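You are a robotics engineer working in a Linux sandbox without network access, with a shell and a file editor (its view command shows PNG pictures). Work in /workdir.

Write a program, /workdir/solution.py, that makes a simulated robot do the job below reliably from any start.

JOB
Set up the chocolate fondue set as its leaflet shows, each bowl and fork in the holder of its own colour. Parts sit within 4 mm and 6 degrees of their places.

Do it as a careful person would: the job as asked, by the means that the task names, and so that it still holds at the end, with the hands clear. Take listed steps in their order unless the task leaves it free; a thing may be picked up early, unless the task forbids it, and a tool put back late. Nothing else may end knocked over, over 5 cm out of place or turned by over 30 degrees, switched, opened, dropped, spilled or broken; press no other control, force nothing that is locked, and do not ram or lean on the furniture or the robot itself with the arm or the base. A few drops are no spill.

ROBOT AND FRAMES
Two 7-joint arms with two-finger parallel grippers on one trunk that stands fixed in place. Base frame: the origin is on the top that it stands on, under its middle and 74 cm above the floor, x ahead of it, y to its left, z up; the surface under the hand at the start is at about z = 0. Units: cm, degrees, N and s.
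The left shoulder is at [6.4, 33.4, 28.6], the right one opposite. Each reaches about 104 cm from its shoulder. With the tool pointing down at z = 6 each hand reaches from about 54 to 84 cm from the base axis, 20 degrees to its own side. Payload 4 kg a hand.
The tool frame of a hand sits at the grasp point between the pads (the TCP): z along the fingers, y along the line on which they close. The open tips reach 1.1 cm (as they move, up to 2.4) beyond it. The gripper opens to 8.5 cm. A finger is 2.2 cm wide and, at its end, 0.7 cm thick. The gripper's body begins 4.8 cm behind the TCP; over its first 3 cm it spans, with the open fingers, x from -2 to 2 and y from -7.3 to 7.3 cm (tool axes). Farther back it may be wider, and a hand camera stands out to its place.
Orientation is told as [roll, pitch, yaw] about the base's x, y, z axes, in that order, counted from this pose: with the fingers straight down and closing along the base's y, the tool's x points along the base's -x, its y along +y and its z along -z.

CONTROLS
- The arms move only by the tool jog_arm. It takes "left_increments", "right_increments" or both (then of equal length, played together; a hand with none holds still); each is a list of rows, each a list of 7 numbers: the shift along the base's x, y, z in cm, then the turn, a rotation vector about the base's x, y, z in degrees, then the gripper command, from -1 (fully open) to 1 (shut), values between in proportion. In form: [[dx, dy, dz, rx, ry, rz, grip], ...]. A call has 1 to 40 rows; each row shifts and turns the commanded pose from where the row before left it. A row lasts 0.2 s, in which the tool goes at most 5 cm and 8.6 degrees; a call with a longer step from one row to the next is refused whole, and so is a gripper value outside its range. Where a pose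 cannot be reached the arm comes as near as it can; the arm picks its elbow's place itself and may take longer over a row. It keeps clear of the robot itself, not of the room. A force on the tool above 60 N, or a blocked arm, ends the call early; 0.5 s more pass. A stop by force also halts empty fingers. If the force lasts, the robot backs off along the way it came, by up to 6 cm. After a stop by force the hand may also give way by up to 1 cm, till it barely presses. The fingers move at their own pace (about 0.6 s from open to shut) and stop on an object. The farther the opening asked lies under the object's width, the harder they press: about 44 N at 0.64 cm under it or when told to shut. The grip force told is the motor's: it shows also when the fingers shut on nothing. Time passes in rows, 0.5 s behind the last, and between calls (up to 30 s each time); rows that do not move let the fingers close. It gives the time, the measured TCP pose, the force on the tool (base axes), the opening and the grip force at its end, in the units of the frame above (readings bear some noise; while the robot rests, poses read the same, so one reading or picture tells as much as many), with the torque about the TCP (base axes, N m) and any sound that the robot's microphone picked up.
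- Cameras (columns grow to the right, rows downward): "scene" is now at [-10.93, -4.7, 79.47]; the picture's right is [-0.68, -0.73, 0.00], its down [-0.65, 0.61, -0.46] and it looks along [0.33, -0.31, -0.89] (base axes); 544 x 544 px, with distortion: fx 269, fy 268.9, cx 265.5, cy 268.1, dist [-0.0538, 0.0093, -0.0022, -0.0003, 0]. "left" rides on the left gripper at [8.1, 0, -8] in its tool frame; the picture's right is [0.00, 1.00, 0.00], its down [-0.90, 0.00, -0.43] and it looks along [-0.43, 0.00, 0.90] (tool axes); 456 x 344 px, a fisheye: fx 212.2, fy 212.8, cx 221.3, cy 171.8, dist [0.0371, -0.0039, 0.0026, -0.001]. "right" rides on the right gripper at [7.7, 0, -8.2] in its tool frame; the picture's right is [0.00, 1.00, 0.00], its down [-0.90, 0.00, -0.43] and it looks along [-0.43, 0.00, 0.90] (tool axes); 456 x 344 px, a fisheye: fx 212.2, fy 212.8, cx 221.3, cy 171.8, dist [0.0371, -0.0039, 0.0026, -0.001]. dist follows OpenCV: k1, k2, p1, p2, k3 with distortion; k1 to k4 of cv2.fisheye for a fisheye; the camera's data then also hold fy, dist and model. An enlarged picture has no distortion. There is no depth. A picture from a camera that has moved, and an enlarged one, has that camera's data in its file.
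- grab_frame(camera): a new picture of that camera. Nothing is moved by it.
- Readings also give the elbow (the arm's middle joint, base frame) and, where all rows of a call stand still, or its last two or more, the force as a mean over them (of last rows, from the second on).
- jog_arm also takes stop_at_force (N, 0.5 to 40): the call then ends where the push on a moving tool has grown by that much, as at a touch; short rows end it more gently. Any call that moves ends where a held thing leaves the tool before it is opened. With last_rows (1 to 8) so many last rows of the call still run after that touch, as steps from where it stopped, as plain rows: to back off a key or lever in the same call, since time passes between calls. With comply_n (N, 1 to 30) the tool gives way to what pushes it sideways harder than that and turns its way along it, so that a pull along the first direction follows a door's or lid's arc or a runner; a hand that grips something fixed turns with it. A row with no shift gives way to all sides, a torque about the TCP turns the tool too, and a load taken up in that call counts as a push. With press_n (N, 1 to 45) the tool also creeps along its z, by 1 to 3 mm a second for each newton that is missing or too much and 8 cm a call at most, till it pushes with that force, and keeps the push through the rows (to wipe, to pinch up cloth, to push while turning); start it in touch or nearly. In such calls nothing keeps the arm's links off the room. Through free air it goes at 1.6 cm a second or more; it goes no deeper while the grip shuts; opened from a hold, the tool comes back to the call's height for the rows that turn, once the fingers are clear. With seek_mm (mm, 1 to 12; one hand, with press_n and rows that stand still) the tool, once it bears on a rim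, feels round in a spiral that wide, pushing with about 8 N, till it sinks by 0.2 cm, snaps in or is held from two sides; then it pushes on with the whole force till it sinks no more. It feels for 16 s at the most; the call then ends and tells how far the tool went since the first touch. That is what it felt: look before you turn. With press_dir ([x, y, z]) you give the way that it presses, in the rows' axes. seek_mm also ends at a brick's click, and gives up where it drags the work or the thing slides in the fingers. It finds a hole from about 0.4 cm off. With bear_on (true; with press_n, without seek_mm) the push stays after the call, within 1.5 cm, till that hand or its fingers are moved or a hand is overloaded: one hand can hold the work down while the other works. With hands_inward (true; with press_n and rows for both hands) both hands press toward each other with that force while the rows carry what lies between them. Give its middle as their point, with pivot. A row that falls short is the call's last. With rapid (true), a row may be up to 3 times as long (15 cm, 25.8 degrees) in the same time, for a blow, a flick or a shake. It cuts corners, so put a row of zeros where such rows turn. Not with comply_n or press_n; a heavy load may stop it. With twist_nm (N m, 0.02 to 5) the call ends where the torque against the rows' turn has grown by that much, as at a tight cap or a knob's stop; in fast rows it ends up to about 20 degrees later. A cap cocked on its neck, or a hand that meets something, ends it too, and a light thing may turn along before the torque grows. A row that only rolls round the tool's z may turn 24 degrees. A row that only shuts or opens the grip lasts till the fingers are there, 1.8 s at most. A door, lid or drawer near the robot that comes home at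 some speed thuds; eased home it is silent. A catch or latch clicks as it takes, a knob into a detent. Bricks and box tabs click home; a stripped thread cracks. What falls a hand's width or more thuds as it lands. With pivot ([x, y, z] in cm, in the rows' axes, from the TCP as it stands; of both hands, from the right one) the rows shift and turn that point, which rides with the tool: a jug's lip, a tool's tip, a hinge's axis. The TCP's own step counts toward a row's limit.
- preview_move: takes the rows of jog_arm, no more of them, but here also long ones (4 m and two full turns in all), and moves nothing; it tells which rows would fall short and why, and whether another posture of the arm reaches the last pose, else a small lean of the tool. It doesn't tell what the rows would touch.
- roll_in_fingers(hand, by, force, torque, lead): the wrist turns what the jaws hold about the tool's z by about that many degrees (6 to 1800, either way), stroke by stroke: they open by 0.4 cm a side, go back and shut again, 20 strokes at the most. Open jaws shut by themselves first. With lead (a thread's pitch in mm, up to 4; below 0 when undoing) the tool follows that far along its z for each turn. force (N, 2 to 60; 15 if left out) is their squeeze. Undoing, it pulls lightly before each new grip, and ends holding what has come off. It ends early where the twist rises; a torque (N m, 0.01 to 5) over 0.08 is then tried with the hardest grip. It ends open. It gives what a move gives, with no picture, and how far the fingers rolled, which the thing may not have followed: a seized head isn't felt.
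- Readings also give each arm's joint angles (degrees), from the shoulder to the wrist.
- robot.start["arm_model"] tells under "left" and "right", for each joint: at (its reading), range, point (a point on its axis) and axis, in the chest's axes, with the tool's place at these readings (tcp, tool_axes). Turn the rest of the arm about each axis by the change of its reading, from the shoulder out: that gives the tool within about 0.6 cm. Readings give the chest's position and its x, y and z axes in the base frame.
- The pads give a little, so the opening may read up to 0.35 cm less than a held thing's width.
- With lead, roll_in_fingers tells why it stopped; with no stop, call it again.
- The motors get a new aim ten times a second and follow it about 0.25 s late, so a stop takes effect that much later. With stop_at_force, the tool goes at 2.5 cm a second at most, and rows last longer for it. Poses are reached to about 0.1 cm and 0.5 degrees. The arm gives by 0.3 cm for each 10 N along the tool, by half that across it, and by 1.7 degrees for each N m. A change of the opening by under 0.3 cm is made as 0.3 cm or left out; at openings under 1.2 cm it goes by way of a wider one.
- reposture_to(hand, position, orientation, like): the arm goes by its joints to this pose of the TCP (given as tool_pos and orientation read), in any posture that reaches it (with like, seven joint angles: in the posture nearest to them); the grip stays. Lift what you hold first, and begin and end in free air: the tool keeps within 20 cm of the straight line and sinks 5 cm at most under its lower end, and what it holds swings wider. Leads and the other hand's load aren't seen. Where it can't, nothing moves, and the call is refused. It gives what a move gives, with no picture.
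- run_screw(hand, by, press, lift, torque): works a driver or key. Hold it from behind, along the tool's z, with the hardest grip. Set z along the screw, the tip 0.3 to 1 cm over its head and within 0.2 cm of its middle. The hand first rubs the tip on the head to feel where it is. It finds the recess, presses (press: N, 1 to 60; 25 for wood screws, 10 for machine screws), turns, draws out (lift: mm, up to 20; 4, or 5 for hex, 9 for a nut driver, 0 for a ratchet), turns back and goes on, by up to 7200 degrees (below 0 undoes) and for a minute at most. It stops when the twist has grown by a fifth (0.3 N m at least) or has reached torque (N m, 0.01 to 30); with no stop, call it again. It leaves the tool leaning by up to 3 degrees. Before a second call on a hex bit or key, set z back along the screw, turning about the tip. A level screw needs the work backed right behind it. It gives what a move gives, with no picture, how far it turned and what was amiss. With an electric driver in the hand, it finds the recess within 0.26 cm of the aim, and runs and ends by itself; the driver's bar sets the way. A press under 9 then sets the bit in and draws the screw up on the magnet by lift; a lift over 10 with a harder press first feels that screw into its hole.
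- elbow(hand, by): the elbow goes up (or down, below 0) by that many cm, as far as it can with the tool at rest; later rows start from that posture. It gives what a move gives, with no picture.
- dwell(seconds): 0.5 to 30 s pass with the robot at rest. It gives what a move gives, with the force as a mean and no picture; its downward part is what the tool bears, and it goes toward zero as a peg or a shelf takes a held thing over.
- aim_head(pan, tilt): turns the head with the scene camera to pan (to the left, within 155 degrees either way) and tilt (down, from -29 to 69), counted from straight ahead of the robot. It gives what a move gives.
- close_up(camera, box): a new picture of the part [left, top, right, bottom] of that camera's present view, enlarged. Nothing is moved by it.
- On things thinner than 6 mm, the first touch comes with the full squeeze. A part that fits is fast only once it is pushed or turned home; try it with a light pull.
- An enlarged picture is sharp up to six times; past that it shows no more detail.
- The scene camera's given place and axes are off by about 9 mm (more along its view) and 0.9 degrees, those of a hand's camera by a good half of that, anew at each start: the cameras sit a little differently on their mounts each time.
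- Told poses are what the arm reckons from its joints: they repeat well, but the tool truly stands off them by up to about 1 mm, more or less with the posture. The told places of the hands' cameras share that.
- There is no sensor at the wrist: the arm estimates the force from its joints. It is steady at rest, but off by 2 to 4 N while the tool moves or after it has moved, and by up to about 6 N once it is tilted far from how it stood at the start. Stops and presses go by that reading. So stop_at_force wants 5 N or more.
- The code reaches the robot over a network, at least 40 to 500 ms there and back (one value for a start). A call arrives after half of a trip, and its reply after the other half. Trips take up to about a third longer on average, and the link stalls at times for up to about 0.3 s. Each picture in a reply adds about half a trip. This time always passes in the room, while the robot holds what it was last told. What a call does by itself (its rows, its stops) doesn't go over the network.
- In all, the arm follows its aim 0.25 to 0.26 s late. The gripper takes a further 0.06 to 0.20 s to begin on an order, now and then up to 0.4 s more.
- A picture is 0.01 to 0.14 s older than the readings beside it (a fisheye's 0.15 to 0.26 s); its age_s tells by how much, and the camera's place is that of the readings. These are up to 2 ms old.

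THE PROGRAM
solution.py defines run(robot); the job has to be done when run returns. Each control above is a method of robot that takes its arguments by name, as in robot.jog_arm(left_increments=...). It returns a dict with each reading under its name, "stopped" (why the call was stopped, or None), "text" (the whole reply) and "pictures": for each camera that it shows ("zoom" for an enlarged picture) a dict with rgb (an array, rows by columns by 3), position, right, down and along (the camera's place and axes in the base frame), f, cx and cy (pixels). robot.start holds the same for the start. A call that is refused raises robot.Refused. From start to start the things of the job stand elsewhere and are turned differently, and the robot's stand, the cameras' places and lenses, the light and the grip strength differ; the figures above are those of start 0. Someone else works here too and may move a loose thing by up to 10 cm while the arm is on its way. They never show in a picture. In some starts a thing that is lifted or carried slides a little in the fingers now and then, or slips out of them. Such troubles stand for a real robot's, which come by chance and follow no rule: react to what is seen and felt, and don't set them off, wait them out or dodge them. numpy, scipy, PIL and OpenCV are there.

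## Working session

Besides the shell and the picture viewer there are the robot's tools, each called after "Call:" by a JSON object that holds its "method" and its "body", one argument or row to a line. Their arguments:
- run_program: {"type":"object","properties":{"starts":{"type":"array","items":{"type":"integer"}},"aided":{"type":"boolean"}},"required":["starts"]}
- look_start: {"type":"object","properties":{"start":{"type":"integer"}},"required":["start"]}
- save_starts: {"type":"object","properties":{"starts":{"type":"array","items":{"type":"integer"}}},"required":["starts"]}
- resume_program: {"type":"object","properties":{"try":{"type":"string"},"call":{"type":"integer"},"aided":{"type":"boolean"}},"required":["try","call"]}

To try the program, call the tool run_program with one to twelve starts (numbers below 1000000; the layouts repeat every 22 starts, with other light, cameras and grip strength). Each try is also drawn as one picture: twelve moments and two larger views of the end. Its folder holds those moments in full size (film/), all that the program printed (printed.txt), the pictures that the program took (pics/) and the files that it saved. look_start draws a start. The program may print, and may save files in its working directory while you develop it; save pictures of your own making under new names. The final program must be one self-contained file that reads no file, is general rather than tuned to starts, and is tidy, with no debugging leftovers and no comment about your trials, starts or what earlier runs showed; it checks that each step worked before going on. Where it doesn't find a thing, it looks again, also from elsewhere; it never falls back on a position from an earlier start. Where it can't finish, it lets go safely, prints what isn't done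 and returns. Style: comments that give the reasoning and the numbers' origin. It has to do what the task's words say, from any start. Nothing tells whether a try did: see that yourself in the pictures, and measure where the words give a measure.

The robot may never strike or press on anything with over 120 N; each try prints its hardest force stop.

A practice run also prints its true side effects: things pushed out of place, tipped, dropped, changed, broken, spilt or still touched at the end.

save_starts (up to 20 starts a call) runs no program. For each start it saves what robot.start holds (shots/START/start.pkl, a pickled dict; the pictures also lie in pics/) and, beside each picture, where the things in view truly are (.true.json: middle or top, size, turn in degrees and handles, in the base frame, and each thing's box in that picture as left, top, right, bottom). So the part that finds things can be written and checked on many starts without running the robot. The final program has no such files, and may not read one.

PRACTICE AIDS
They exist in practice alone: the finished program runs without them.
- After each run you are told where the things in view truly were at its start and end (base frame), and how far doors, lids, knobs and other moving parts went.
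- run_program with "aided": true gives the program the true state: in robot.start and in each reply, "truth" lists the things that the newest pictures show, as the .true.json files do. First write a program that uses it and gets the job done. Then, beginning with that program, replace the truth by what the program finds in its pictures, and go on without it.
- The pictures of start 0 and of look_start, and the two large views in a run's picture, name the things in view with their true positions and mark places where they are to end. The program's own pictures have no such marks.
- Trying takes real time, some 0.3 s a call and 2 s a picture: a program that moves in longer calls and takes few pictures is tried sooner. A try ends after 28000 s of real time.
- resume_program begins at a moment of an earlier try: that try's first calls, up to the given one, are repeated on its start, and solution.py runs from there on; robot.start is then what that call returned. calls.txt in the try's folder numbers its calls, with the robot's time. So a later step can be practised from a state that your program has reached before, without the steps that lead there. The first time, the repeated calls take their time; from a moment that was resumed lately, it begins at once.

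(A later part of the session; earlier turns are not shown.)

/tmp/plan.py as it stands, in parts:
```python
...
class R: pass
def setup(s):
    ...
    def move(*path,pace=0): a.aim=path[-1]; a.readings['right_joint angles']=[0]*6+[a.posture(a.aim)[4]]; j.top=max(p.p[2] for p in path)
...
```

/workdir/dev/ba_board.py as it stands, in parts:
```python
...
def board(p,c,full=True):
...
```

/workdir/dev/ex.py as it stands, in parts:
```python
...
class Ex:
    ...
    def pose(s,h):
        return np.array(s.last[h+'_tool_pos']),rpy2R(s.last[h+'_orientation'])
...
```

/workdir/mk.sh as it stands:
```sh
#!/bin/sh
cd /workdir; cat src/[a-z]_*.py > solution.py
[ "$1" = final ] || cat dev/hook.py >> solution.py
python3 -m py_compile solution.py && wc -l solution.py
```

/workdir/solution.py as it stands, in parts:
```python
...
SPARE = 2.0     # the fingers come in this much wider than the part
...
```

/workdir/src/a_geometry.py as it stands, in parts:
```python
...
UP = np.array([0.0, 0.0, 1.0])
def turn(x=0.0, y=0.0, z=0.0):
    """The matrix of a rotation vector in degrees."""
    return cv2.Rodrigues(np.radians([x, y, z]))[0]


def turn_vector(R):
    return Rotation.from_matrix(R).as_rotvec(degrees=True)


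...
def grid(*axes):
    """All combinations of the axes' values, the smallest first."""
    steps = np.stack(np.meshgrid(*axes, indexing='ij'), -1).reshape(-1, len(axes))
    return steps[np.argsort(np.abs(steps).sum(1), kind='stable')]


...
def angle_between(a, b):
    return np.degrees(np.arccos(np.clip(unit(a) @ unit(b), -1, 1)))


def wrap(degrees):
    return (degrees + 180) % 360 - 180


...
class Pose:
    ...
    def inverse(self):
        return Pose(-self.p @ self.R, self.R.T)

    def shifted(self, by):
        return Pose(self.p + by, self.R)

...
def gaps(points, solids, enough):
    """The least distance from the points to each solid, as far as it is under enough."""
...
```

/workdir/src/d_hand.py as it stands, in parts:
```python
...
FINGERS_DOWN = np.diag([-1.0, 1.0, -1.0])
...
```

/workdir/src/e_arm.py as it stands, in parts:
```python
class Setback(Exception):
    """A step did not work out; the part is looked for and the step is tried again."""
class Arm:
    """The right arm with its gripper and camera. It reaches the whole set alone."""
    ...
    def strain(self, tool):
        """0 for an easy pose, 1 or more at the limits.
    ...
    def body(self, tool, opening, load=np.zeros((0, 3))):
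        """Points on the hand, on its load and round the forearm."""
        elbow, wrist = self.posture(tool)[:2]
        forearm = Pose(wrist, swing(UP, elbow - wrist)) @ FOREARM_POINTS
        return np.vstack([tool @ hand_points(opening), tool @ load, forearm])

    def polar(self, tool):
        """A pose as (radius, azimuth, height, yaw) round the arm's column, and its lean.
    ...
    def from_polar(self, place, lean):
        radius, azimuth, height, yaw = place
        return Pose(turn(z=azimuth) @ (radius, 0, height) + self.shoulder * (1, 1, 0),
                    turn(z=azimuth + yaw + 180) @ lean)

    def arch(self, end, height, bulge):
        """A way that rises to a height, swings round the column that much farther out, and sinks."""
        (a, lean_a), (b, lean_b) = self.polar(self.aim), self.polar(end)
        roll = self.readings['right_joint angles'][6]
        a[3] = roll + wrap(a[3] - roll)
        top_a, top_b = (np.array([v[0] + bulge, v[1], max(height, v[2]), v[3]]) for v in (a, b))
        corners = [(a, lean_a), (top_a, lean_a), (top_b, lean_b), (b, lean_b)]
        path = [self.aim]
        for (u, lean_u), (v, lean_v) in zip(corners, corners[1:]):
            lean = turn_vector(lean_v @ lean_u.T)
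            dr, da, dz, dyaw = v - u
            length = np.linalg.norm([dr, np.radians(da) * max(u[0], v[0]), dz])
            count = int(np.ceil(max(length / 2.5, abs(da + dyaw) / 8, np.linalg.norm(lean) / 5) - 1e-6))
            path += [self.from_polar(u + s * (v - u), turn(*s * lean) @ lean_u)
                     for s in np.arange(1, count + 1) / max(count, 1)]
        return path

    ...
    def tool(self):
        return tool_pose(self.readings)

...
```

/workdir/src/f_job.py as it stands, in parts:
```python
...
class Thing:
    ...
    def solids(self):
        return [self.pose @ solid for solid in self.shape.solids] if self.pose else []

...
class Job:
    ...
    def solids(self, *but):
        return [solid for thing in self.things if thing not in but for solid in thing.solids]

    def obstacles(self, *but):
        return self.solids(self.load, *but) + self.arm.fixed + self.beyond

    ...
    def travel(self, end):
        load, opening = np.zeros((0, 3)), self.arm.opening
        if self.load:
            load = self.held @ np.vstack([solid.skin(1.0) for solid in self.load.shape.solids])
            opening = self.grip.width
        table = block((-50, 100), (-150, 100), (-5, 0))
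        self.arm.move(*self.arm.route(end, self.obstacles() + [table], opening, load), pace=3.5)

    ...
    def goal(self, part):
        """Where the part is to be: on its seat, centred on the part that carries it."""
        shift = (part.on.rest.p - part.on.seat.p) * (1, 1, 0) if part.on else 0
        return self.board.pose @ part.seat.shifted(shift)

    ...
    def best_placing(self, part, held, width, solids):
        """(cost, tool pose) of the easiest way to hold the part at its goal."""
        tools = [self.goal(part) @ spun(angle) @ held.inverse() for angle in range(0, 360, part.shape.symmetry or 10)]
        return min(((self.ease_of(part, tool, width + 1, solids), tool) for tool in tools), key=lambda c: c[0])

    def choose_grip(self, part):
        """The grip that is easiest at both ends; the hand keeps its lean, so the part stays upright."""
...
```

```bash
cd /workdir; cat src/f_job.py
```

```text
# ------------------------------------------------------------------------------------------ the job

# A way to hold a part: outer and inner radius of the wall between the fingers (inner 0: across the
# whole part), the heights of the fingertips and of the wall's top, and the most the hand may lean.
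Hold = namedtuple('Hold', 'outer inner low top tilt')
Grip = namedtuple('Grip', 'tool width tilt azimuth kind')    # tool: its pose in the part's frame
SPARE = 1.8        # the fingers come in this much wider than the part
STAND_OFF = 6.0    # from this far above, the camera sees the part past the fingers


class Thing:
    def __init__(self, name, shape):
        self.name, self.shape, self.pose = name, shape, None

    @property
    def solids(self):
        return [self.pose @ solid for solid in self.shape.solids] if self.pose else []

    def bounds(self, margin=0.0):
        return np.vstack([solid.grown(margin).skin(10) for solid in self.solids])


class Part(Thing):
    """seat: its place on the board; depth: how far it sinks in there; on: the part that carries it."""

    def __init__(self, name, shape, holds, seat, depth, on=None, slot=None):
        super().__init__(name, shape)
        self.holds, self.seat, self.depth, self.on, self.slot = holds, Pose(seat), depth, on, slot
        self.rest = None    # its measured pose on the board, once it is in

    @property
    def lift(self):
        """Straight up, far enough to leave a socket or tube."""
        return (self.depth + 2.0) * UP

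    def grips(self):
        for hold in self.holds:
            for tilt, side in grid(span(hold.tilt, 5), (1, -1) if hold.inner else (0,)):
                # The piece of a leaning pad that is below the top reaches this far each way from the
                # pad's lowest corner; the part is centred on it.
                lean, bite, sign = np.radians(abs(tilt)), hold.top - hold.low, np.sign(tilt) or 1
                ahead, behind = min(2.2 * np.cos(lean), bite / (np.tan(lean) + 1e-9)), bite * np.tan(lean)
                width = 2 * hold.outer
                if hold.inner:    # the flat inner pad spans a chord of the wall
                    width = hold.outer - np.sqrt(hold.inner ** 2 - (ahead + behind) ** 2 / 4)
                corner = np.array([sign * (behind - ahead) / 2, side * (hold.outer - width / 2), hold.low])
                R = leaning(0, tilt)
                tool = Pose(corner - R @ (1.1 * sign, 0, fingertip(width)), R)
                for azimuth in range(0, 360, 10):
                    turned = spun(azimuth) @ tool
                    if self.shape is not POT or abs(heading(turned.p)) > 50:    # clear of the handle
                        yield Grip(turned, round(width, 1), tilt, azimuth, (hold, tilt, side))


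def leaflet_steps():
    """The parts in the leaflet's order. The fingertips stay 0.25 cm or more above each holder's rim."""
    cup = Part('burner cup', CUP, [Hold(2.4, 0, 0.75, 2.1, 45)], (0, 0, BOARD_TOP), 0.5)
    light = Part('tea light', TEA_LIGHT, [Hold(1.9, 0, 0.8, 1.55, 40)], (0, 0, BOARD_TOP + 1.5), 0.6, cup)
    legs = [Part(f'leg {i + 1}', LEG, [Hold(0.6, 0, 5.0, 7.5, 45)], (*LEG_SOCKETS[i], BOARD_TOP), 1.8,
                 slot=RACK_LEGS[i]) for i in range(3)]
    ring = Part('pot ring', RING, [Hold(6.4, 3.5, 0.35, 1.8, 25)], (0, 0, 7.9), 1.2)
    # Beside the column and the ring there is room only for a hand that holds the bowl by its wall.
    bowls = [Part(f'{colour} bowl', BOWLS[colour], [Hold(2.7, 0, 1.1, 3.2, 45), Hold(2.7, 2.4, 1.5, 3.2, 40)],
                  (*place, BOARD_TOP), 0.6) for colour, place in BOWL_HOLDERS.items()]
    pot = Part('pot', POT, [Hold(5.2, 4.8, 4.0, 6.6, 30)], (0, 0, 9.1), 0.6, ring)
    lid = Part('lid', LID, [Hold(1.1, 0, 2.2, 3.6, 30)], (0, 0, 15.2), 0.5, pot)
    forks = [Part(f'{colour} fork', FORKS[colour], [Hold(0.6, 0, 12.7, 15.5, 45)], (*place, BOARD_TOP), 6.0,
                  slot=RACK_FORKS[colour]) for colour, place in FORK_TUBES.items()]
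    return [cup, light, *legs, ring, *bowls, pot, lid, *forks]


class Job:
    def __init__(self, robot):
        self.arm, self.parts = Arm(robot), leaflet_steps()
        self.board, self.leaflet = Thing('board', BOARD), Thing('leaflet', LEAFLET)
        self.rack = Thing('rack', rack_shape(filled=True))
        self.things = [self.board, self.leaflet, self.rack, *self.parts]
        self.beyond = []     # what may stand left of the set
        self.load = self.grip = self.held = None    # the part in the hand, how it was taken, how it sits now

    def solids(self, *but):
        return [solid for thing in self.things if thing not in but for solid in thing.solids]

    def obstacles(self, *but):
        return self.solids(self.load, *but) + self.arm.fixed + self.beyond

    # ---- moving about

    def awkwardness(self, tools, opening, solids):
        """What speaks against the hand being at these poses: strain and tight gaps. inf rules out."""
        strain = max(self.arm.strain(tool) for tool in tools)
        if strain >= 1 or any(abs(self.arm.polar(tool)[0][3]) > 155 for tool in tools):
            return np.inf
        room = gaps(np.vstack([self.arm.body(tool, opening) for tool in tools]), solids, 2.0)
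        return np.inf if room.min() < 0.1 else 3 * strain ** 2 + ((2.0 - room) ** 4).sum() / 4

    def travel(self, end):
        load, opening = np.zeros((0, 3)), self.arm.opening
        if self.load:
            load = self.held @ np.vstack([solid.skin(1.0) for solid in self.load.shape.solids])
            opening = self.grip.width
        table = block((-50, 100), (-150, 100), (-5, 0))
        self.arm.move(*self.arm.route(end, self.obstacles() + [table], opening, load), pace=3.5)

    def view_from(self, target, distance, yaw):
        """Bring the camera that far from a point, as near as may be to a yaw (see Arm.polar)."""
        mount, solids, best = self.arm.told_mount, self.obstacles(), (np.inf, None)
        ahead = mount @ (distance * unit(np.array([0, -0.15, 1])))    # above the fingers in the picture
        azimuth = heading(target - self.arm.shoulder)
        for change, tilt in grid(span(180, 15), span(30, 10)):
            R = leaning(azimuth + 180 + yaw + change, tilt)
            tool = Pose(target - R @ ahead, R)
            cost = abs(change) / 60 + abs(tilt) / 40
            if cost < best[0] and all(s.entry((tool @ mount).p, target) > 1 for s in self.arm.fixed):
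                best = min(best, (cost + self.awkwardness([tool], FULL_OPENING, solids), tool), key=lambda c: c[0])
        if best[1] is None:
            raise Setback('there is no place to look from')
        self.travel(best[1])

    # ---- finding the set

    def sweep(self, azimuths, radius, height):
        """Wide views from an arc round the column, high above everything on the table."""
        views = []
        for azimuth in azimuths:
            self.travel(self.arm.from_polar((radius, azimuth, height, 0), FINGERS_DOWN))
            views += self.arm.look(None)
        return views

    def places(self, xs, ys, solids):
        """Free places on the table, 0.4 cm apart."""
        places = grid(np.arange(*xs, 0.4), np.arange(*ys, 0.4), [0])
        for solid in solids + self.arm.fixed:
            places = places[solid.distance(places + 0.4 * UP) > 1]
        return places

    def find(self, thing, views, xs=(-8, 50), ys=(-92, 14), least=0.33):
        """True things reach a merit of 0.45 to 0.85, look-alikes 0.25 at most."""
        others = self.solids(thing)
        found = search(thing.shape, self.places(xs, ys, others), views, others)
        if found and found[0][0] > least:
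            thing.pose = found[0][1]
            return True
        return False

    def calibrate(self, views):
        """Fit the camera's true seat to the board, seen with the hand turned different ways."""
        for yaw in (70, 0, -70):
            self.view_from(self.board.pose @ (BOARD_TOP * UP), 36, yaw)
            views += self.arm.look(self.board.bounds(1.5))
        told = views[0].camera
        self.board.pose, _ = fit(BOARD, self.board.pose, views, [], (2, 2, 0.01, 0.01, 0.01, 3),
                                 reaches=(14, 10, 7, 5, 3, 2), seat_spread=(0.7,) * 6)
        self.arm.seat = self.arm.seat @ told.inverse() @ views[0].camera

    def survey(self):
        views = self.sweep((-65, -32, 0, 32, 65), 36, 40)
        table = self.places((5, 45), (-75, 0), [])[::20]
        colours = np.vstack([view.sample(view.rgb, view.project(table))[view.shows(table)] for view in views])
        greyness = colours.min(1) / (colours.max(1) + 0.1)
        self.arm.white = np.median(colours[greyness > np.percentile(greyness, 67)], 0)
        for view in views:
            view.white = self.arm.white
        if not self.find(self.board, views, least=0.12):
            raise Setback('the board was not found')
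        self.beyond = [block((-5, 50), (-95, 20), (0, 17))]    # till they are found, things may be anywhere
        self.calibrate(views)
        poses = [Pose((-2, -40, 0)).shifted(step) for step in grid(span(6, 0.6), span(30, 0.6), [0])]
        pose, share = fit(LEAFLET, best_edge_match(LEAFLET, poses, views, [], 0.8), views, [], ON_TABLE)
        self.leaflet.pose = pose if share > 0.5 else None
        loose = [part for part in self.parts if not part.slot]
        # Large things first, as they hide small ones; a tea light can pass for the cup, but not the reverse.
        for thing in [self.rack, *loose[::-1]]:
            if not self.find(thing, views):
                raise Setback(f'the {thing.name} was not found')
        self.rack.shape = rack_shape(filled=False)
        for part in self.parts:
            if part.slot:
                part.pose = self.rack.pose @ part.slot
        # Other people's things begin left of the set; they are up to 14 cm high.
        edge = max(thing.bounds()[:, 1].max() for thing in self.things if thing.pose and thing is not self.leaflet)
        self.beyond = [block((8, 50), (edge + 2.5, 60), (0, 14))]

    # ---- measuring

    def measure(self, thing, views, spread=ON_TABLE, doubt=0.9):
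        """Set a thing's pose right from views; returns the share of its outline that was seen there."""
        others = self.solids(thing)
        poses = [thing.pose.shifted(step) for step in grid(span(doubt, 0.1), span(doubt, 0.1), [0])]
        pose = best_edge_match(thing.shape, poses, views, others, 0.1)
        pose, share = fit(thing.shape, pose, views, others, spread, reaches=(4, 2.5, 2))
        if share > 0.4:
            thing.pose = pose
        return share

    def measure_board(self, views):
        before = self.board.pose
        self.board.pose = Pose(before.p * (1, 1, 0), turn(z=heading(before.R[:, 0])))
        # The arm tells its place to 0.1 cm; a fit in all axes takes that error out near the hand.
        share = self.measure(self.board, views, (1, 1, 0.1, 0.1, 0.1, 2), doubt=0.5)
        for part in self.parts:
            if part.rest:
                part.pose = self.board.pose @ part.rest
        return share

    def measure_load(self, views):
        """Measure the part in the fingers, where it may have slid or swung about the closing line."""
        part, tool = self.load, views[0].tool
        pads = tool @ Pose((0, 0, fingertip(self.grip.width) - 1))
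        others, pose = self.solids(part), tool @ self.held
        steps = grid(span(0.6, 0.15), [0], span(1.2, 0.15), [0], span(10, 2.0), [0])
        pose = best_edge_match(part.shape, [pose.nudged(step, pads) for step in steps], views, others, 0.15)
        pose, share = fit(part.shape, pose, views, others, (0.3, 0.1, 0.3, 1, 3, 2), pads, (5, 3, 2))
        if share > 0.4:
            self.held = tool.inverse() @ pose
        part.pose = tool @ self.held
        return share

    # ---- taking a part

    def goal(self, part):
        """Where the part is to be: on its seat, centred on the part that carries it."""
        shift = (part.on.rest.p - part.on.seat.p) * (1, 1, 0) if part.on else 0
        return self.board.pose @ part.seat.shifted(shift)

    def ease_of(self, part, tool, opening, solids):
        """The awkwardness of going straight down to a pose and up again."""
        heights = np.linspace(0, max(STAND_OFF, part.lift[2]), 4)
        cost = self.awkwardness([tool.shifted(height * UP) for height in heights], opening, solids)
        return cost + abs(self.arm.polar(tool)[0][3]) / 200

    def best_placing(self, part, held, width, solids):
        """(cost, tool pose) of the easiest way to hold the part at its goal."""
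        tools = [self.goal(part) @ spun(angle) @ held.inverse() for angle in range(0, 360, part.shape.symmetry or 10)]
        return min(((self.ease_of(part, tool, width + 1, solids), tool) for tool in tools), key=lambda c: c[0])

    def choose_grip(self, part):
        """The grip that is easiest at both ends; the hand keeps its lean, so the part stays upright."""
        solids, placings, best = self.obstacles(part, part.on), {}, (np.inf, None)
        for grip in part.grips():
            cost = (grip.tilt / 25) ** 2 + part.holds.index(grip.kind[0])
            kind = grip.kind, grip.azimuth % (part.shape.symmetry or 10)
            if cost + placings.get(kind, 0) < best[0]:
                cost += self.ease_of(part, part.pose @ grip.tool, grip.width + SPARE, solids)
                if cost < best[0] and kind not in placings:
                    placings[kind] = self.best_placing(part, grip.tool.inverse(), grip.width, solids)[0]
                best = min(best, (cost + placings.get(kind, 0), grip), key=lambda c: c[0])
        if best[1] is None:
            raise Setback('there is no room to take it')
        return best[1]

    def take(self, part):
        arm, grip = self.arm, self.choose_grip(part)
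        arm.opening = grip.width + SPARE
        self.travel((part.pose @ grip.tool).shifted(STAND_OFF * UP))
        views = arm.look(part.bounds(1.5))
        spread = (1, 1, 0.1, 1.5, 1.5, 5) if part.slot else (1, 1, 0.1, 0.1, 0.1, 5)
        if self.measure(part, views, spread) <= 0.4:
            raise Setback('it is not where it was')
        tool = part.pose @ grip.tool
        arm.move(tool.shifted(4 * UP))
        if not arm.feel(tool, 0.5):
            raise Setback('the fingers met something')
        views += arm.look(part.bounds(1.0))
        self.measure(part, views, spread, doubt=0.2)
        arm.set_opening(0)
        if abs(arm.width - grip.width + 0.1) > 0.4:
            raise Setback('the fingers did not close on it')
        self.load, self.grip, self.held = part, grip, views[-1].tool.inverse() @ part.pose
        self.held.p[1] = grip.tool.inverse().p[1]    # closing centres it
        arm.move(tool.shifted(part.lift), pace=1.0)

    # ---- setting it in

    def aligned(self, part, tool):
        """The tool pose nearest to the given one that holds the part at its goal."""
        goal, now = self.goal(part), tool @ self.held
        angle = heading(goal.R.T @ swing(now.axis, goal.axis) @ now.R[:, 0])
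        step = part.shape.symmetry
        return goal @ spun(step * round(angle / step) if step else angle) @ self.held.inverse()

    def sight(self, part):
        """Measure the held part and the board from one place, so that the camera's errors cancel."""
        part.pose = self.arm.aim @ self.held
        views = self.arm.look(part.bounds(1.5), None)
        if self.measure_load(views[:1]) <= 0.4:
            raise Setback('it is not seen in the fingers')
        if self.measure_board(views) <= 0.4:
            raise Setback('the board is not where it was')
        return views[0].tool

    def errors(self, part):
        """How far the part is from its goal: sideways, up, in tilt and in turn."""
        off = self.goal(part).inverse() @ part.pose
        step = part.shape.symmetry
        twist = abs(wrap(heading(off.R[:, 0]) * 360 / step) * step / 360) if step else 0
        return np.hypot(*off.p[:2]), off.p[2], angle_between(off.axis, UP), twist

    def put(self, part):
        arm = self.arm
        cost, tool = self.best_placing(part, self.held, self.grip.width, self.obstacles(part.on))
        if cost == np.inf:
            raise Setback('there is no room to set it in')
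        self.travel(tool.shifted(part.lift))
        for attempt in range(5):
            for _ in range(3):
                now = self.sight(part)
                tool = self.aligned(part, now)
                miss = self.errors(part)
                arm.move(tool.shifted((part.depth + 0.8) * UP), pace=1.0)
                if miss[0] < 0.3 and miss[2] < 2:
                    break
            arm.feel(tool.shifted(-DEEPER * UP), 0.2)
            self.sight(part)
            if self.errors(part)[1] < SEATED:
                break
            arm.move(arm.aim.shifted(part.lift - self.errors(part)[1] * UP), pace=1.0)
        else:
            raise Setback('it does not go in')
        arm.set_opening(self.grip.width + 1.0)
        self.load = None
        arm.move(arm.aim.shifted(STAND_OFF * UP), pace=1.5)
        views = arm.look(part.bounds(1.5), None)
        self.measure_board(views)
        self.measure(part, views[:1], (0.3, 0.3, 0.2, 2, 2, 3), doubt=0.5)
        part.rest = self.board.pose.inverse() @ part.pose

    def run(self):
        self.survey()
        for part in self.parts:
            self.take(part)
            self.put(part)


DEEPER, SEATED = 1.0, 0.9


def run(robot):
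    park_left_arm(robot)
    Job(robot).run()
```

```bash
cd /workdir; cat dev/hook.py dev/lib.py; cat /tmp/plan.py; cat /tmp/t1.py
```

```text
# ================= development instrumentation =================
import pickle as _pk, time as _tm, traceback as _tb, os as _os
_L = open('log.txt', 'w')
def _log(*a):
    print(*a, file=_L, flush=True)
np.set_printoptions(precision=2, suppress=True, linewidth=200)
class _Rec:
    def __init__(s, robot):
        s.r = robot; s.start = robot.start; s.Refused = robot.Refused; s.n = 0; s.truth = {}; s.t = 0
        s.f = open('rec.pkl', 'wb'); _pk.dump(('start', {}, robot.start), s.f); s.note(robot.start)
    def note(s, r):
        s.t = r.get('t', s.t)
        if r.get('pictures'): s.truth = r.get('truth', [])
    def __getattr__(s, name):
        def call(**k):
            r = getattr(s.r, name)(**k); s.n += 1; s.note(r)
            _pk.dump((name, k, r), s.f); s.f.flush()
            if name == 'jog_arm' and 'right_increments' in k:
                extra = [l for l in r['text'].split('\n') if not l.startswith(('t:', 'left_', 'right', 'chest', 'head'))]
                _log('    #%d jog %d rows t=%.0f' % (s.n, len(k['right_increments']), s.t), np.array(r['right_tool_pos']), 'F', r['right_wrist_force'], 'w', r['right_grip_width'], 'q', np.round(r['right_joint angles']).astype(int), r['stopped'] or '', *extra)
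            return r
        return call
_NAMES = {'pot': 'fondue pot', 'lid': 'fondue pot lid', 'board': 'fondue board'}
def _true(job, thing):
    n = thing.name; n = _NAMES.get(n, n).replace(' bowl', ' dip bowl').replace(' fork', ' fondue fork')
    if n.startswith('leg'): n = 'stand leg'
    c = [t for t in job.arm.robot.truth if t['name'] == n]
    if not c or not thing.pose: return ''
    h = c[0]['size'][2] / 2; mid = thing.pose @ np.array([2.35 if n == 'fondue pot' else 0, 0, h])
    t = min(c, key=lambda t: np.linalg.norm(mid - t['centre']))
    return 'vs truth %s tilt %s foot %.1f yaw %.0f' % (mid - t['centre'], t['tilt'], t['foot_top_z'][0], wrap(heading(thing.pose.R[:, 0]) - t['yaw'] + 90))
_K = [0]
def _draw(job, thing, views, tag):
    _os.makedirs('dbg', exist_ok=True)
    for v in views[-1:]:
        im = cv2.resize((255 * v.rgb[..., ::-1] ** 0.75).astype(np.uint8), (456, 456))
        if thing.pose:
            P, _ = v.outline(thing.shape, thing.pose, job.solids(thing))
            for u in v.project(thing.pose @ P): cv2.circle(im, tuple(int(x) for x in np.round(u * 16)), 11, (255, 0, 255), -1, cv2.LINE_AA, 4)
        cv2.imwrite('dbg/%03d_%s_%s.png' % (job.arm.robot.n, thing.name.replace(' ', ''), tag), im)
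def _desc(p):
    return '%s tilt %.1f' % (p.p, angle_between(p.axis, UP)) if p else 'None'
def _wrap(cls, name, after):
    if not hasattr(cls, name): return
    f = getattr(cls, name)
    def g(s, *a, **k):
        t = _tm.process_time()
        try: r = f(s, *a, **k)
        except Setback as e:
            if not getattr(e, 'told', 0): _log('  !! Setback in', name, ':', e); e.told = 1
            raise
        after(s, r, _tm.process_time() - t, *a, **k); return r
    setattr(cls, name, g)
def _m(s, r, t, thing, views, *a, **k):
    _log('  measure', thing.name, r if isinstance(r, bool) else '%.2f' % r, _desc(thing.pose), _true(s, thing)); _draw(s, thing, views, 'm')
def _ml(s, r, t, views, *a, **k):
    _log('  load', '%.2f' % r, 'held', s.held.p, turn_vector(s.held.R @ s._h0.R.T), 'slid', s.held.p - s._h0.p, _true(s, s.load), 'cpu %.1f' % t); _draw(s, s.load, views, 'h')
def _cg(s, r, t, part, *a, **k):
    s._h0 = r.tool.inverse(); tool = part.pose @ r.tool
    _log('== %s #%d' % (part.name, s.arm.robot.n), _desc(part.pose), 'grip: polar', s.arm.polar(tool)[0], 'tilt', r.tilt, 'w', r.width, 'posture', np.array(s.arm.posture(tool)[2:]), 'cpu %.1f' % t)
_wrap(Job, 'measure', _m); _wrap(Job, 'measure_load', _ml); _wrap(Job, 'choose_grip', _cg)
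_wrap(Job, 'find', lambda s, r, t, thing, *a, **k: _log('  find', thing.name, r, _desc(thing.pose), _true(s, thing), 'cpu %.1f' % t))
_wrap(Job, 'sight', lambda s, r, t, part, *a, **k: _log('  sight errors', np.array(s.errors(part))))
_wrap(Job, 'put', lambda s, r, t, part, *a, **k: _log('  PUT', part.name, np.array(s.errors(part)), 'rest', part.rest and part.rest.p))
_wrap(Job, 'take', lambda *a, **k: None); _wrap(Job, 'travel', lambda *a, **k: None)
_wrap(Job, 'calibrate', lambda s, r, t, *a: _log('  seat', s.arm.seat.p, turn_vector(s.arm.seat.R), 'board', s.board.pose.p, _true(s, s.board)))
_wrap(Arm, 'route', lambda s, r, t, *a: _log('    route top %.0f n %d cpu %.1f' % (max(p.p[2] for p in r), len(r), t), 'posture', np.array(s.posture(r[-1])[2:])))
_run = run
def run(robot):
    try: _run(_Rec(robot))
    except Exception:
        _log(_tb.format_exc()); print('CRASH', _tb.format_exc()[-300:])
"dev: load the sources as one namespace"
import glob,types,sys,pickle,json,time
sol=types.ModuleType('sol')
exec(compile(''.join(open(f).read() for f in sorted(glob.glob('/workdir/src/[a-z]_*.py'))),'sol','exec'),sol.__dict__)
globals().update({k:v for k,v in sol.__dict__.items() if not k.startswith('__')})
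np.set_printoptions(precision=2,suppress=True,linewidth=170)
def overlay(view,items,size=456,gamma=0.8,others=()):
    k=size/view.size[0]
    im=cv2.resize((255*view.rgb[...,::-1]**gamma).astype(np.uint8),(size,size),interpolation=cv2.INTER_CUBIC)
    for it in items:
        shape,pose=it[:2]; col=it[2] if len(it)>2 else (255,0,255)
        P,_=view.outline(shape,pose,others)
        for u in view.project(pose@P): cv2.circle(im,tuple(int(v) for v in np.round(((u+.5)*k-.5)*16)),11,col,-1,cv2.LINE_AA,4)
    return im
def mosaic(ims,cols,out='/tmp/a.png'):
    ims=list(ims)
    while len(ims)%cols: ims.append(ims[0]*0)
    cv2.imwrite(out,np.vstack([np.hstack(ims[i:i+cols]) for i in range(0,len(ims),cols)]))
def truth_pose(t):
    n=t['name']; c=np.array(t['centre'],float); yaw=t['yaw']
    p=np.r_[c[:2],t['foot_top_z'][0]]
    if n=='fondue pot': return Pose(p,turn(z=yaw-90))@Pose((-2.35,0,0))
    return Pose(p,turn(z=yaw-90))
"offline: plan the whole job from the true layouts"
import sys;sys.path.insert(0,'/workdir/dev')
from lib import *
import json
LEAF={0:(-3,-41),2:(-.5,-46),4:(-2,-27),5:(-2,-28),7:(-2,-48),11:(-1,-41),14:(-1.5,-47),15:(-3,-43),16:(-3,-42),17:(-1,-51)}
class R: pass
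def setup(s):
    r=R(); r.start=pickle.load(open(f'/workdir/shots/{s}/start.pkl','rb')); T={}
    for c in ('scene','right','left'):
        for t in json.load(open(f'/workdir/shots/{s}/pics/000_{c}.true.json'))['things']: T[(t['name'],tuple(t['centre']))]=t
    if s in LEAF:
        o=pickle.load(open(f'/workdir/runs/009_start{s}/out.pkl','rb'))
        for k in o:
            for t in o[k].get('truth',[]): T[(t['name'],tuple(t['centre']))]=t
    T=list(T.values()); j=Job(r)
    get=lambda n:[t for t in T if t['name']==n]
    j.board.pose=truth_pose(get('fondue board')[0])
    f=get('yellow fondue fork')[0]; j.rack.pose=Pose(np.r_[f['centre'][:2],0],turn(z=f['yaw']-90))@Pose((4.7,-2.3,0)); j.rack.shape=rack_shape(False)
    j.leaflet.pose=Pose((*LEAF.get(s,(-2,j.board.pose.p[1])),0))
    for p in j.parts:
        if p.slot: p.pose=j.rack.pose@p.slot
        else:
            n={'pot':'fondue pot','lid':'fondue pot lid'}.get(p.name,p.name).replace(' bowl',' dip bowl')
            p.pose=truth_pose(get(n)[0]) if get(n) else None
    edge=max(t.bounds()[:,1].max() for t in j.things if t.pose and t is not j.leaflet); j.beyond=[block((8,50),(edge+2.5,60),(0,14))]
    a=j.arm; a.aim=a.from_polar((36,0,35,0),FINGERS_DOWN); a.readings=dict(a.readings)
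    def move(*path,pace=0): a.aim=path[-1]; a.readings['right_joint angles']=[0]*6+[a.posture(a.aim)[4]]; j.top=max(p.p[2] for p in path)
    a.move=move; move(a.aim)
    return j
def tight(j,tools,op,sol):
    g=gaps(np.vstack([j.arm.body(t,op) for t in tools]),sol,2); return g.min()
if __name__=='__main__':
  for s in map(int,sys.argv[1:]):
    j=setup(s); a=j.arm; out=[]; t0=time.time()
    for p in j.parts:
        if not p.pose: out.append(p.name+' unknown'); p.rest=p.seat; continue
        try:
            st='grip'; g=j.choose_grip(p); tool=p.pose@g.tool; sol=j.obstacles(p,p.on)
            hi=[x for x in sol if x.pose.p[2]+x.half[2]>2.3]; up=lambda t,h:t.shifted(h*UP)
            st='to'; a.opening=g.width+SPARE; j.travel(up(tool,6)); g1=tight(j,[tool,up(tool,3),up(tool,6)],a.opening,hi); s1=a.strain(tool)
            a.move(tool.shifted(p.lift)); j.load,j.grip,j.held=p,g,g.tool.inverse()
            st='carry'; c,t2=j.best_placing(p,j.held,g.width,j.obstacles(p.on)); j.travel(t2.shifted(p.lift)); g2=tight(j,[t2,up(t2,3),up(t2,6)],g.width+1,hi)
            if min(g1,g2)<0.7 or max(s1,a.strain(t2))>0.5 or abs(g.tilt)>25: out.append('%s%s t%.0f g%.1f/%.1f s%.1f/%.1f'%(p.name,'(wall)'*bool(g.kind[0].inner),g.tilt,g1,g2,s1,a.strain(t2)))
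            a.move(up(t2,6)); a.opening=g.width+1
        except Setback as e: out.append('**%s %s %s'%(p.name+' '+st,p.pose.p[:2],e))
        j.load=None; p.pose=j.goal(p); p.rest=j.board.pose.inverse()@p.pose
    print(s,'%.0fs'%(time.time()-t0),'; '.join(out),flush=True)
import sys;sys.path.insert(0,'/workdir/dev')
from lib import *
def load(s):
    o=pickle.load(open(f'runs/009_start{s}/out.pkl','rb')); st=o['start']
    mount=tool_pose(st).inverse()@camera_pose(st['pictures']['right'])
    sh=np.array([6,-33,28.6]); views=[]; T={}
    for t in st['truth']: T[(t['name'],tuple(t['centre']))]=t
    for k in (-65,-32,0,32,65,10):
        pic=o['z%d'%k]['pictures']['zoom']; tool=camera_pose(pic)@mount.inverse()
        views.append(View(pic,camera_pose(pic),tool,[tool@x.grown(0.3) for x in finger_solids(8.5)]+fixed_solids(sh),None))
        for t in o['z%d'%k]['truth']+o['f%d'%k]['truth']: T[(t['name'],tuple(t['centre']))]=t
    pts=grid(np.arange(5,45,2.),np.arange(-75,0,2.),[0])
    a=np.vstack([v.sample(v.rgb,v.project(pts))[v.shows(pts)] for v in views]); white=np.median(a[np.argsort(a.min(1)/(a.max(1)+.1))[-len(a)//3:]],0)
    for v in views: v.white=white
    return o,views,list(T.values()),mount,white
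if __name__=='__main__':
  for s in (0,2,4,5,7,11,14,15,16,17):
    o,views,T,mount,white=load(s)
    places=grid(np.arange(10,42,.4),np.arange(-70,-10,.4),[0])
    t0=time.time()
    c=search(BOARD,places,views,[])
    tb=truth_pose([t for t in T if t['name']=='fondue board'][0])
    print(s,mount.p,white,[(round(m,2),p.p[:2],round(heading(p.R[:,0]))) for m,p in c[:3]],tb.p,heading(tb.R[:,0]),time.time()-t0)
    c0=views[0].camera
    p,e=fit(BOARD,c[0][1],views,[],(3,3,.01,.01,.01,5),reaches=(10,8,6,4,3,2),seat_spread=(.7,.7,.7,.7,.7,.7))
    d=c0.inverse()@views[0].camera
    print('   ',p.p-tb.p,round(heading(p.R[:,0]),2),round(e,2),d.p,turn_vector(d.R),time.time()-t0)
```

```bash
cd /workdir; cat > /tmp/plan3.py <<'EOF'
import sys;sys.path.insert(0,'/tmp')
from plan import *
def dbg(self,end,solids,opening,load):
    try: return orig(self,end,solids,opening,load)
    except Setback:
        def room(path): return gaps(np.vstack([self.body(tool, opening, load) for tool in path]), solids, 2.0)
        needed=room([self.aim,end])-.3; allowed=max(1,self.strain(self.aim),self.strain(end))+.05
        print('FAIL from',self.polar(self.aim)[0],'to',self.polar(end)[0],'strain',self.strain(self.aim),self.strain(end),'tilts',angle_between(self.aim.axis,-UP),angle_between(end.axis,-UP))
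        floor=min(self.aim.p[2],end.p[2]); res=[]
        for rise,bulge in grid(np.arange(0,45-floor,3.0),np.arange(0,25,4.0)):
            path=self.arch(end,floor+rise,bulge); st=max(self.strain(t) for t in path); r=room(path); i=(r-needed).argmin()
            res.append((max(0,st-allowed)*3+max(0,(needed-r)[i]),rise,bulge,st,r[i],needed[i],solids[i].pose.p,solids[i].half))
        for r in sorted(res,key=lambda r:r[0])[:3]: print('   ',*[np.round(x,2) for x in r])
        raise
orig=Arm.route; Arm.route=dbg
for s in map(int,sys.argv[1:]):
    j=setup(s); a=j.arm; print('start',s)
    for p in j.parts:
        if not p.pose: p.rest=p.seat; continue
        try:
            g=j.choose_grip(p); tool=p.pose@g.tool; up=lambda t,h:t.shifted(h*UP)
            a.opening=g.width+SPARE; j.travel(up(tool,6))
            a.move(tool.shifted(p.lift)); j.load,j.grip,j.held=p,g,g.tool.inverse()
            c,t2=j.best_placing(p,j.held,g.width,j.obstacles(p.on)); j.travel(t2.shifted(p.lift))
            a.move(up(t2,6)); a.opening=g.width+1
        except Setback as e: print('  ',p.name,e)
        j.load=None; p.pose=j.goal(p); p.rest=j.board.pose.inverse()@p.pose
EOF
python3 /tmp/plan3.py 0 12 13 14 17 2 3 2>&1 | cut -c1-220
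```

```text
start 0
FAIL from [ 22.63 -13.26  16.77 -43.74] to [ 21.43 101.44  10.18  62.56] strain 0 0 tilts 10.000000000649868 20.000000000314866
    3.23 33.0 0.0 0.97 -2.2 1.04 [-3.  0. 43.] [ 4.    4.   35.51]
    3.63 30.0 0.0 0.43 -2.59 1.04 [-3.  0. 43.] [ 4.    4.   35.51]
    3.93 21.0 0.0 0 -2.89 1.04 [-3.  0. 43.] [ 4.    4.   35.51]
   blue bowl there is no free way
start 12
FAIL from [ 23.45 -13.49  16.7  -36.51] to [19.54 95.89 10.17 71.11] strain 0 0 tilts 5.000000001309862 30.000000000198483
    4.87 18.0 0.0 0 -3.17 1.7 [-3.  0. 43.] [ 4.    4.   35.51]
    4.92 30.0 0.0 0.7 -3.22 1.7 [-3.  0. 43.] [ 4.    4.   35.51]
    5.09 3.0 0.0 0 -3.39 1.7 [-3.  0. 43.] [ 4.    4.   35.51]
   blue bowl there is no free way
start 13
FAIL from [ 24.33 -12.53  16.7  -44.47] to [17.95 86.4  10.17 70.6 ] strain 0 0.11418328526284986 tilts 5.000000001309936 30.000000000198483
    3.39 30.0 0.0 0.75 -2.03 1.36 [-3.  0. 43.] [ 4.    4.   35.51]
    3.56 27.0 0.0 0.21 -2.2 1.36 [-3.  0. 43.] [ 4.    4.   35.51]
    3.81 24.0 0.0 0.11 -2.45 1.36 [-3.  0. 43.] [ 4.    4.   35.51]
   blue bowl there is no free way
start 14
FAIL from [ 24.99 -71.8   11.63   1.8 ] to [ 16.49 121.91   9.41   6.09] strain 0 0 tilts 5.000000001309936 25.00000000024577
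    4.57 24.0 24.0 0.98 -2.87 1.7 [-3.  0. 43.] [ 4.    4.   35.51]
    4.59 27.0 20.0 1.12 -2.68 1.7 [-3.  0. 43.] [ 4.    4.   35.51]
    4.72 24.0 20.0 0.6 -3.02 1.7 [-3.  0. 43.] [ 4.    4.   35.51]
   red bowl there is no free way
start 17
FAIL from [ 25.62 -54.74  16.61  -5.26] to [ 12.32 107.96   9.4   26.04] strain 0 0 tilts 0.00011459665254114654 35.000000000163645
    4.71 27.0 0.0 0.8 -3.01 1.7 [-3.  0. 43.] [ 4.    4.   35.51]
    4.83 15.0 0.0 0 -3.13 1.7 [-3.  0. 43.] [ 4.    4.   35.51]
    4.91 3.0 0.0 0 -3.21 1.7 [-3.  0. 43.] [ 4.    4.   35.51]
   blue bowl there is no free way
FAIL from [ 9.21 13.2  24.17 -7.22] to [ 34.68 -60.06  24.97   0.06] strain 0 0 tilts 27.050129733056767 30.000000000198472
    0.07 0.0 12.0 1.07 1.9 1.7 [ 32.55 -51.5   13.8 ] [0.85 0.85 2.35]
    0.75 9.0 4.0 1.3 1.76 1.7 [ 25.   -51.5   15.61] [5.3  5.3  0.42]
    1.1 9.0 0.0 0.91 0.6 1.7 [ 25.   -51.5   17.75] [1.1  1.1  1.05]
   blue fork there is no free way
start 2
FAIL from [ 8.92  0.71 24.17 -0.71] to [ 36.61 -55.16  24.97  -4.84] strain 0 0 tilts 27.000000000224908 30.000000000198483
    1.63 12.0 0.0 1.59 1.99 1.7 [ 28.6  -51.5   17.75] [1.1  1.1  1.05]
    2.07 9.0 4.0 1.52 1.04 1.7 [ 28.6  -51.5   17.75] [1.1  1.1  1.05]
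    2.21 0.0 8.0 0.73 -0.51 1.7 [ 36.15 -51.5   13.8 ] [0.85 0.85 2.35]
   blue fork there is no free way
start 3
FAIL from [ 8.89  0.71 24.17 -0.71] to [ 33.51 -62.48  24.97   1.48] strain 0 0 tilts 27.000000000224908 30.000000000198483
    0.43 9.0 4.0 1.18 1.65 1.7 [ 23.4  -51.2   16.36] [3.   3.   0.34]
    0.82 12.0 0.0 1.32 1.99 1.7 [ 23.4  -51.2   17.75] [1.1  1.1  1.05]
    0.89 0.0 12.0 0.88 0.81 1.7 [ 30.95 -51.33  13.8 ] [0.85 0.85 2.35]
   blue fork there is no free way
```

View /workdir/start0/pics/000_scene.png

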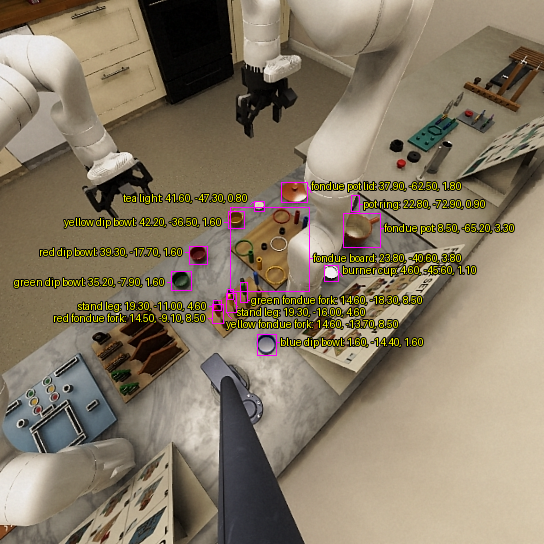

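```bash
cd /workdir; python3 - <<'EOF'
import re
p='src/e_arm.py'; s=open(p).read()
a=s.index("    def arch(self"); b=s.index("    # ---- moving\n")
s=s[:a]+'''    def arch(self, end, height, bulge, upright):
        """A way that rises to a height, swings round the column that much farther out, and sinks."""
        (a, lean_a), (b, lean_b) = self.polar(self.aim), self.polar(end)
        roll = self.readings['right_joint angles'][6]
        a[3] = roll + wrap(a[3] - roll)
        tops = [(np.array([v[0] + bulge, v[1], max(height, v[2]), v[3]]), FINGERS_DOWN if upright else lean)
                for v, lean in ((a, lean_a), (b, lean_b))]
        corners = [(a, lean_a), *tops, (b, lean_b)]
        path = [self.aim]
        for (u, lean_u), (v, lean_v) in zip(corners, corners[1:]):
            lean = turn_vector(lean_v @ lean_u.T)
            dr, da, dz, dyaw = v - u
            length = np.linalg.norm([dr, np.radians(da) * max(u[0], v[0]), dz])
            count = int(np.ceil(max(length / 2.5, abs(da + dyaw) / 8, np.linalg.norm(lean) / 5) - 1e-6))
            path += [self.from_polar(u + s * (v - u), turn(*s * lean) @ lean_u)
                     for s in np.arange(1, count + 1) / max(count, 1)]
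        return path

    def route(self, end, solids, opening, load):
        """The lowest and shortest arch to a pose that keeps 2 cm from everything, or else 1 cm."""
        def room(path):
            return gaps(np.vstack([self.body(tool, opening, load) for tool in path]), solids, 2.0)

        allowed = max(1, self.strain(self.aim), self.strain(end)) + 0.05
        floor, at_ends = min(self.aim.p[2], end.p[2]), room([self.aim, end])
        for margin in (2.0, 1.0):
            for rise, bulge, upright in grid(np.arange(0, 45 - floor, 3.0), np.arange(-12, 25, 4.0), (0, 10)):
                path = self.arch(end, floor + rise, bulge, upright)
                if (all(self.strain(tool) <= allowed for tool in path)
                        and (room(path) >= np.minimum(margin, at_ends) - 0.3).all()):
                    return path
        raise Setback('there is no free way')

'''+s[b:]
open(p,'w').write(s)
EOF
(python3 /tmp/plan.py 0 12 13 14 > /tmp/p1.txt & python3 /tmp/plan.py 17 2 3 > /tmp/p2.txt; wait); cat /tmp/p1.txt /tmp/p2.txt | cut -c1-600
```

```text
0 11s burner cup t30 g2.0/0.5 s0.0/0.0; yellow bowl(wall) t30 g2.0/0.7 s0.0/0.7
12 11s burner cup t15 g2.0/0.7 s0.0/0.0; blue bowl(wall) t30 g2.0/1.6 s0.1/0.0; yellow bowl(wall) t30 g1.5/1.0 s0.0/0.4
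13 13s burner cup t15 g1.4/0.7 s0.3/0.0; blue bowl(wall) t30 g1.7/1.6 s0.4/0.0; yellow bowl(wall) t30 g2.0/1.0 s0.0/0.4
14 13s burner cup t30 g2.0/0.5 s0.1/0.0; yellow bowl(wall) t35 g2.0/0.6 s0.0/0.5
17 12s burner cup t35 g2.0/0.5 s0.0/0.0; blue bowl t35 g2.0/1.6 s0.0/0.0; yellow bowl(wall) t25 g2.0/0.6 s0.0/0.4; blue fork t30 g1.1/2.0 s0.3/0.0
2 10s red bowl t35 g2.0/1.7 s0.2/0.0; blue fork t30 g1.0/2.0 s0.4/0.0; green fork t30 g2.0/1.4 s0.1/0.0
3 9s burner cup t35 g2.0/0.5 s0.0/0.0; yellow bowl(wall) t25 g1.4/0.6 s0.0/0.8; blue fork t30 g1.0/2.0 s0.4/0.0; green fork t30 g2.0/1.4 s0.1/0.0
```

```bash
cd /workdir; ./mk.sh
```

```text
1211 solution.py
```

Call:
{"method": "run_program", "body": {
  "starts": [1],
  "aided": true
}}

```text
start 1: the program ran to its end; ended at 184 s after 141 calls; force stops 0; side effects: fondue leg1 is still touched; picture: runs/010_start1/film.png
truly, at the start (base frame, cm): fondue board middle [25.7, -42.1, 3.8], turned 89.0 degrees; burner cup middle [4.6, -44.0, 1.1], turned 25.0 degrees; tea light middle [41.3, -55.8, 0.8], turned -71.0 degrees; stand leg middle [23.4, -16.7, 4.6], turned 81.0 degrees; stand leg middle [24.2, -11.7, 4.6], turned 81.0 degrees; stand leg middle [25.0, -6.8, 4.6], turned 81.0 degrees; pot ring middle [22.5, -71.7, 0.9], turned 84.0 degrees; fondue pot middle [7.1, -65.3, 3.3], turned 0.0 degrees; fondue pot lid middle [38.6, -67.7, 1.8], turned -30.0 degrees; green dip bowl middle [33.6, -6.9, 1.6], turned 4.0 degrees; green fondue fork middle [19.2, -13.2, 8.5], turned 81.0 degrees; yellow dip bowl middle [39.8, -15.1, 1.6], turned -14.0 degrees; yellow fondue fork middle [19.9, -8.7, 8.5], turned 81.0 degrees; red dip bowl middle [8.8, -12.9, 1.6], turned -46.0 degrees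; red fondue fork middle [20.6, -4.1, 8.5], turned 81.0 degrees; blue dip bowl middle [43.7, -37.7, 1.6], turned 32.0 degrees
truly, at the end (base frame, cm): fondue board middle [25.7, -42.1, 3.8], turned 89.0 degrees; burner cup middle [25.7, -42.1, 2.7], turned 84.0 degrees; tea light middle [25.7, -42.1, 3.8], turned -70.0 degrees; stand leg middle [25.0, -37.1, 3.2], turned 85.0 degrees; stand leg middle [20.1, -41.7, 10.6], turned 50.0 degrees; stand leg middle [25.0, -6.8, 4.6], turned 81.0 degrees; pot ring middle [22.5, -71.7, 0.9], turned 84.0 degrees; fondue pot middle [7.1, -65.3, 3.3], turned 0.0 degrees; fondue pot lid middle [38.6, -67.7, 1.8], turned -30.0 degrees; green dip bowl middle [33.6, -6.9, 1.6], turned 4.0 degrees; green fondue fork middle [19.2, -13.2, 8.5], turned 81.0 degrees; yellow dip bowl middle [39.8, -15.1, 1.6], turned -14.0 degrees; yellow fondue fork middle [19.9, -8.7, 8.5], turned 81.0 degrees; red dip bowl middle [8.8, -12.9, 1.6], turned -46.0 degrees; red fondue fork middle [20.6, -4.1, 8.5], turned 81.0 degrees; blue dip bowl middle [43.7, -37.7, 1.6], turned 32.0 degrees
CRASH ^^^^^^^^^^
  File "solution.py", line 1107, in put
    arm.move(tool.shifted((part.depth + 0.8) * UP), pace=1.0)
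    ~~~~~~~~^^^^^^^^^^^^^^^^^^^^^^^^^^^^^^^^^^^^^^^^^^^^^^^^^
  File "solution.py", line 733, in move
    raise Setback('the arm stopped short')
<run_path>.Setback: the arm stopped short
```

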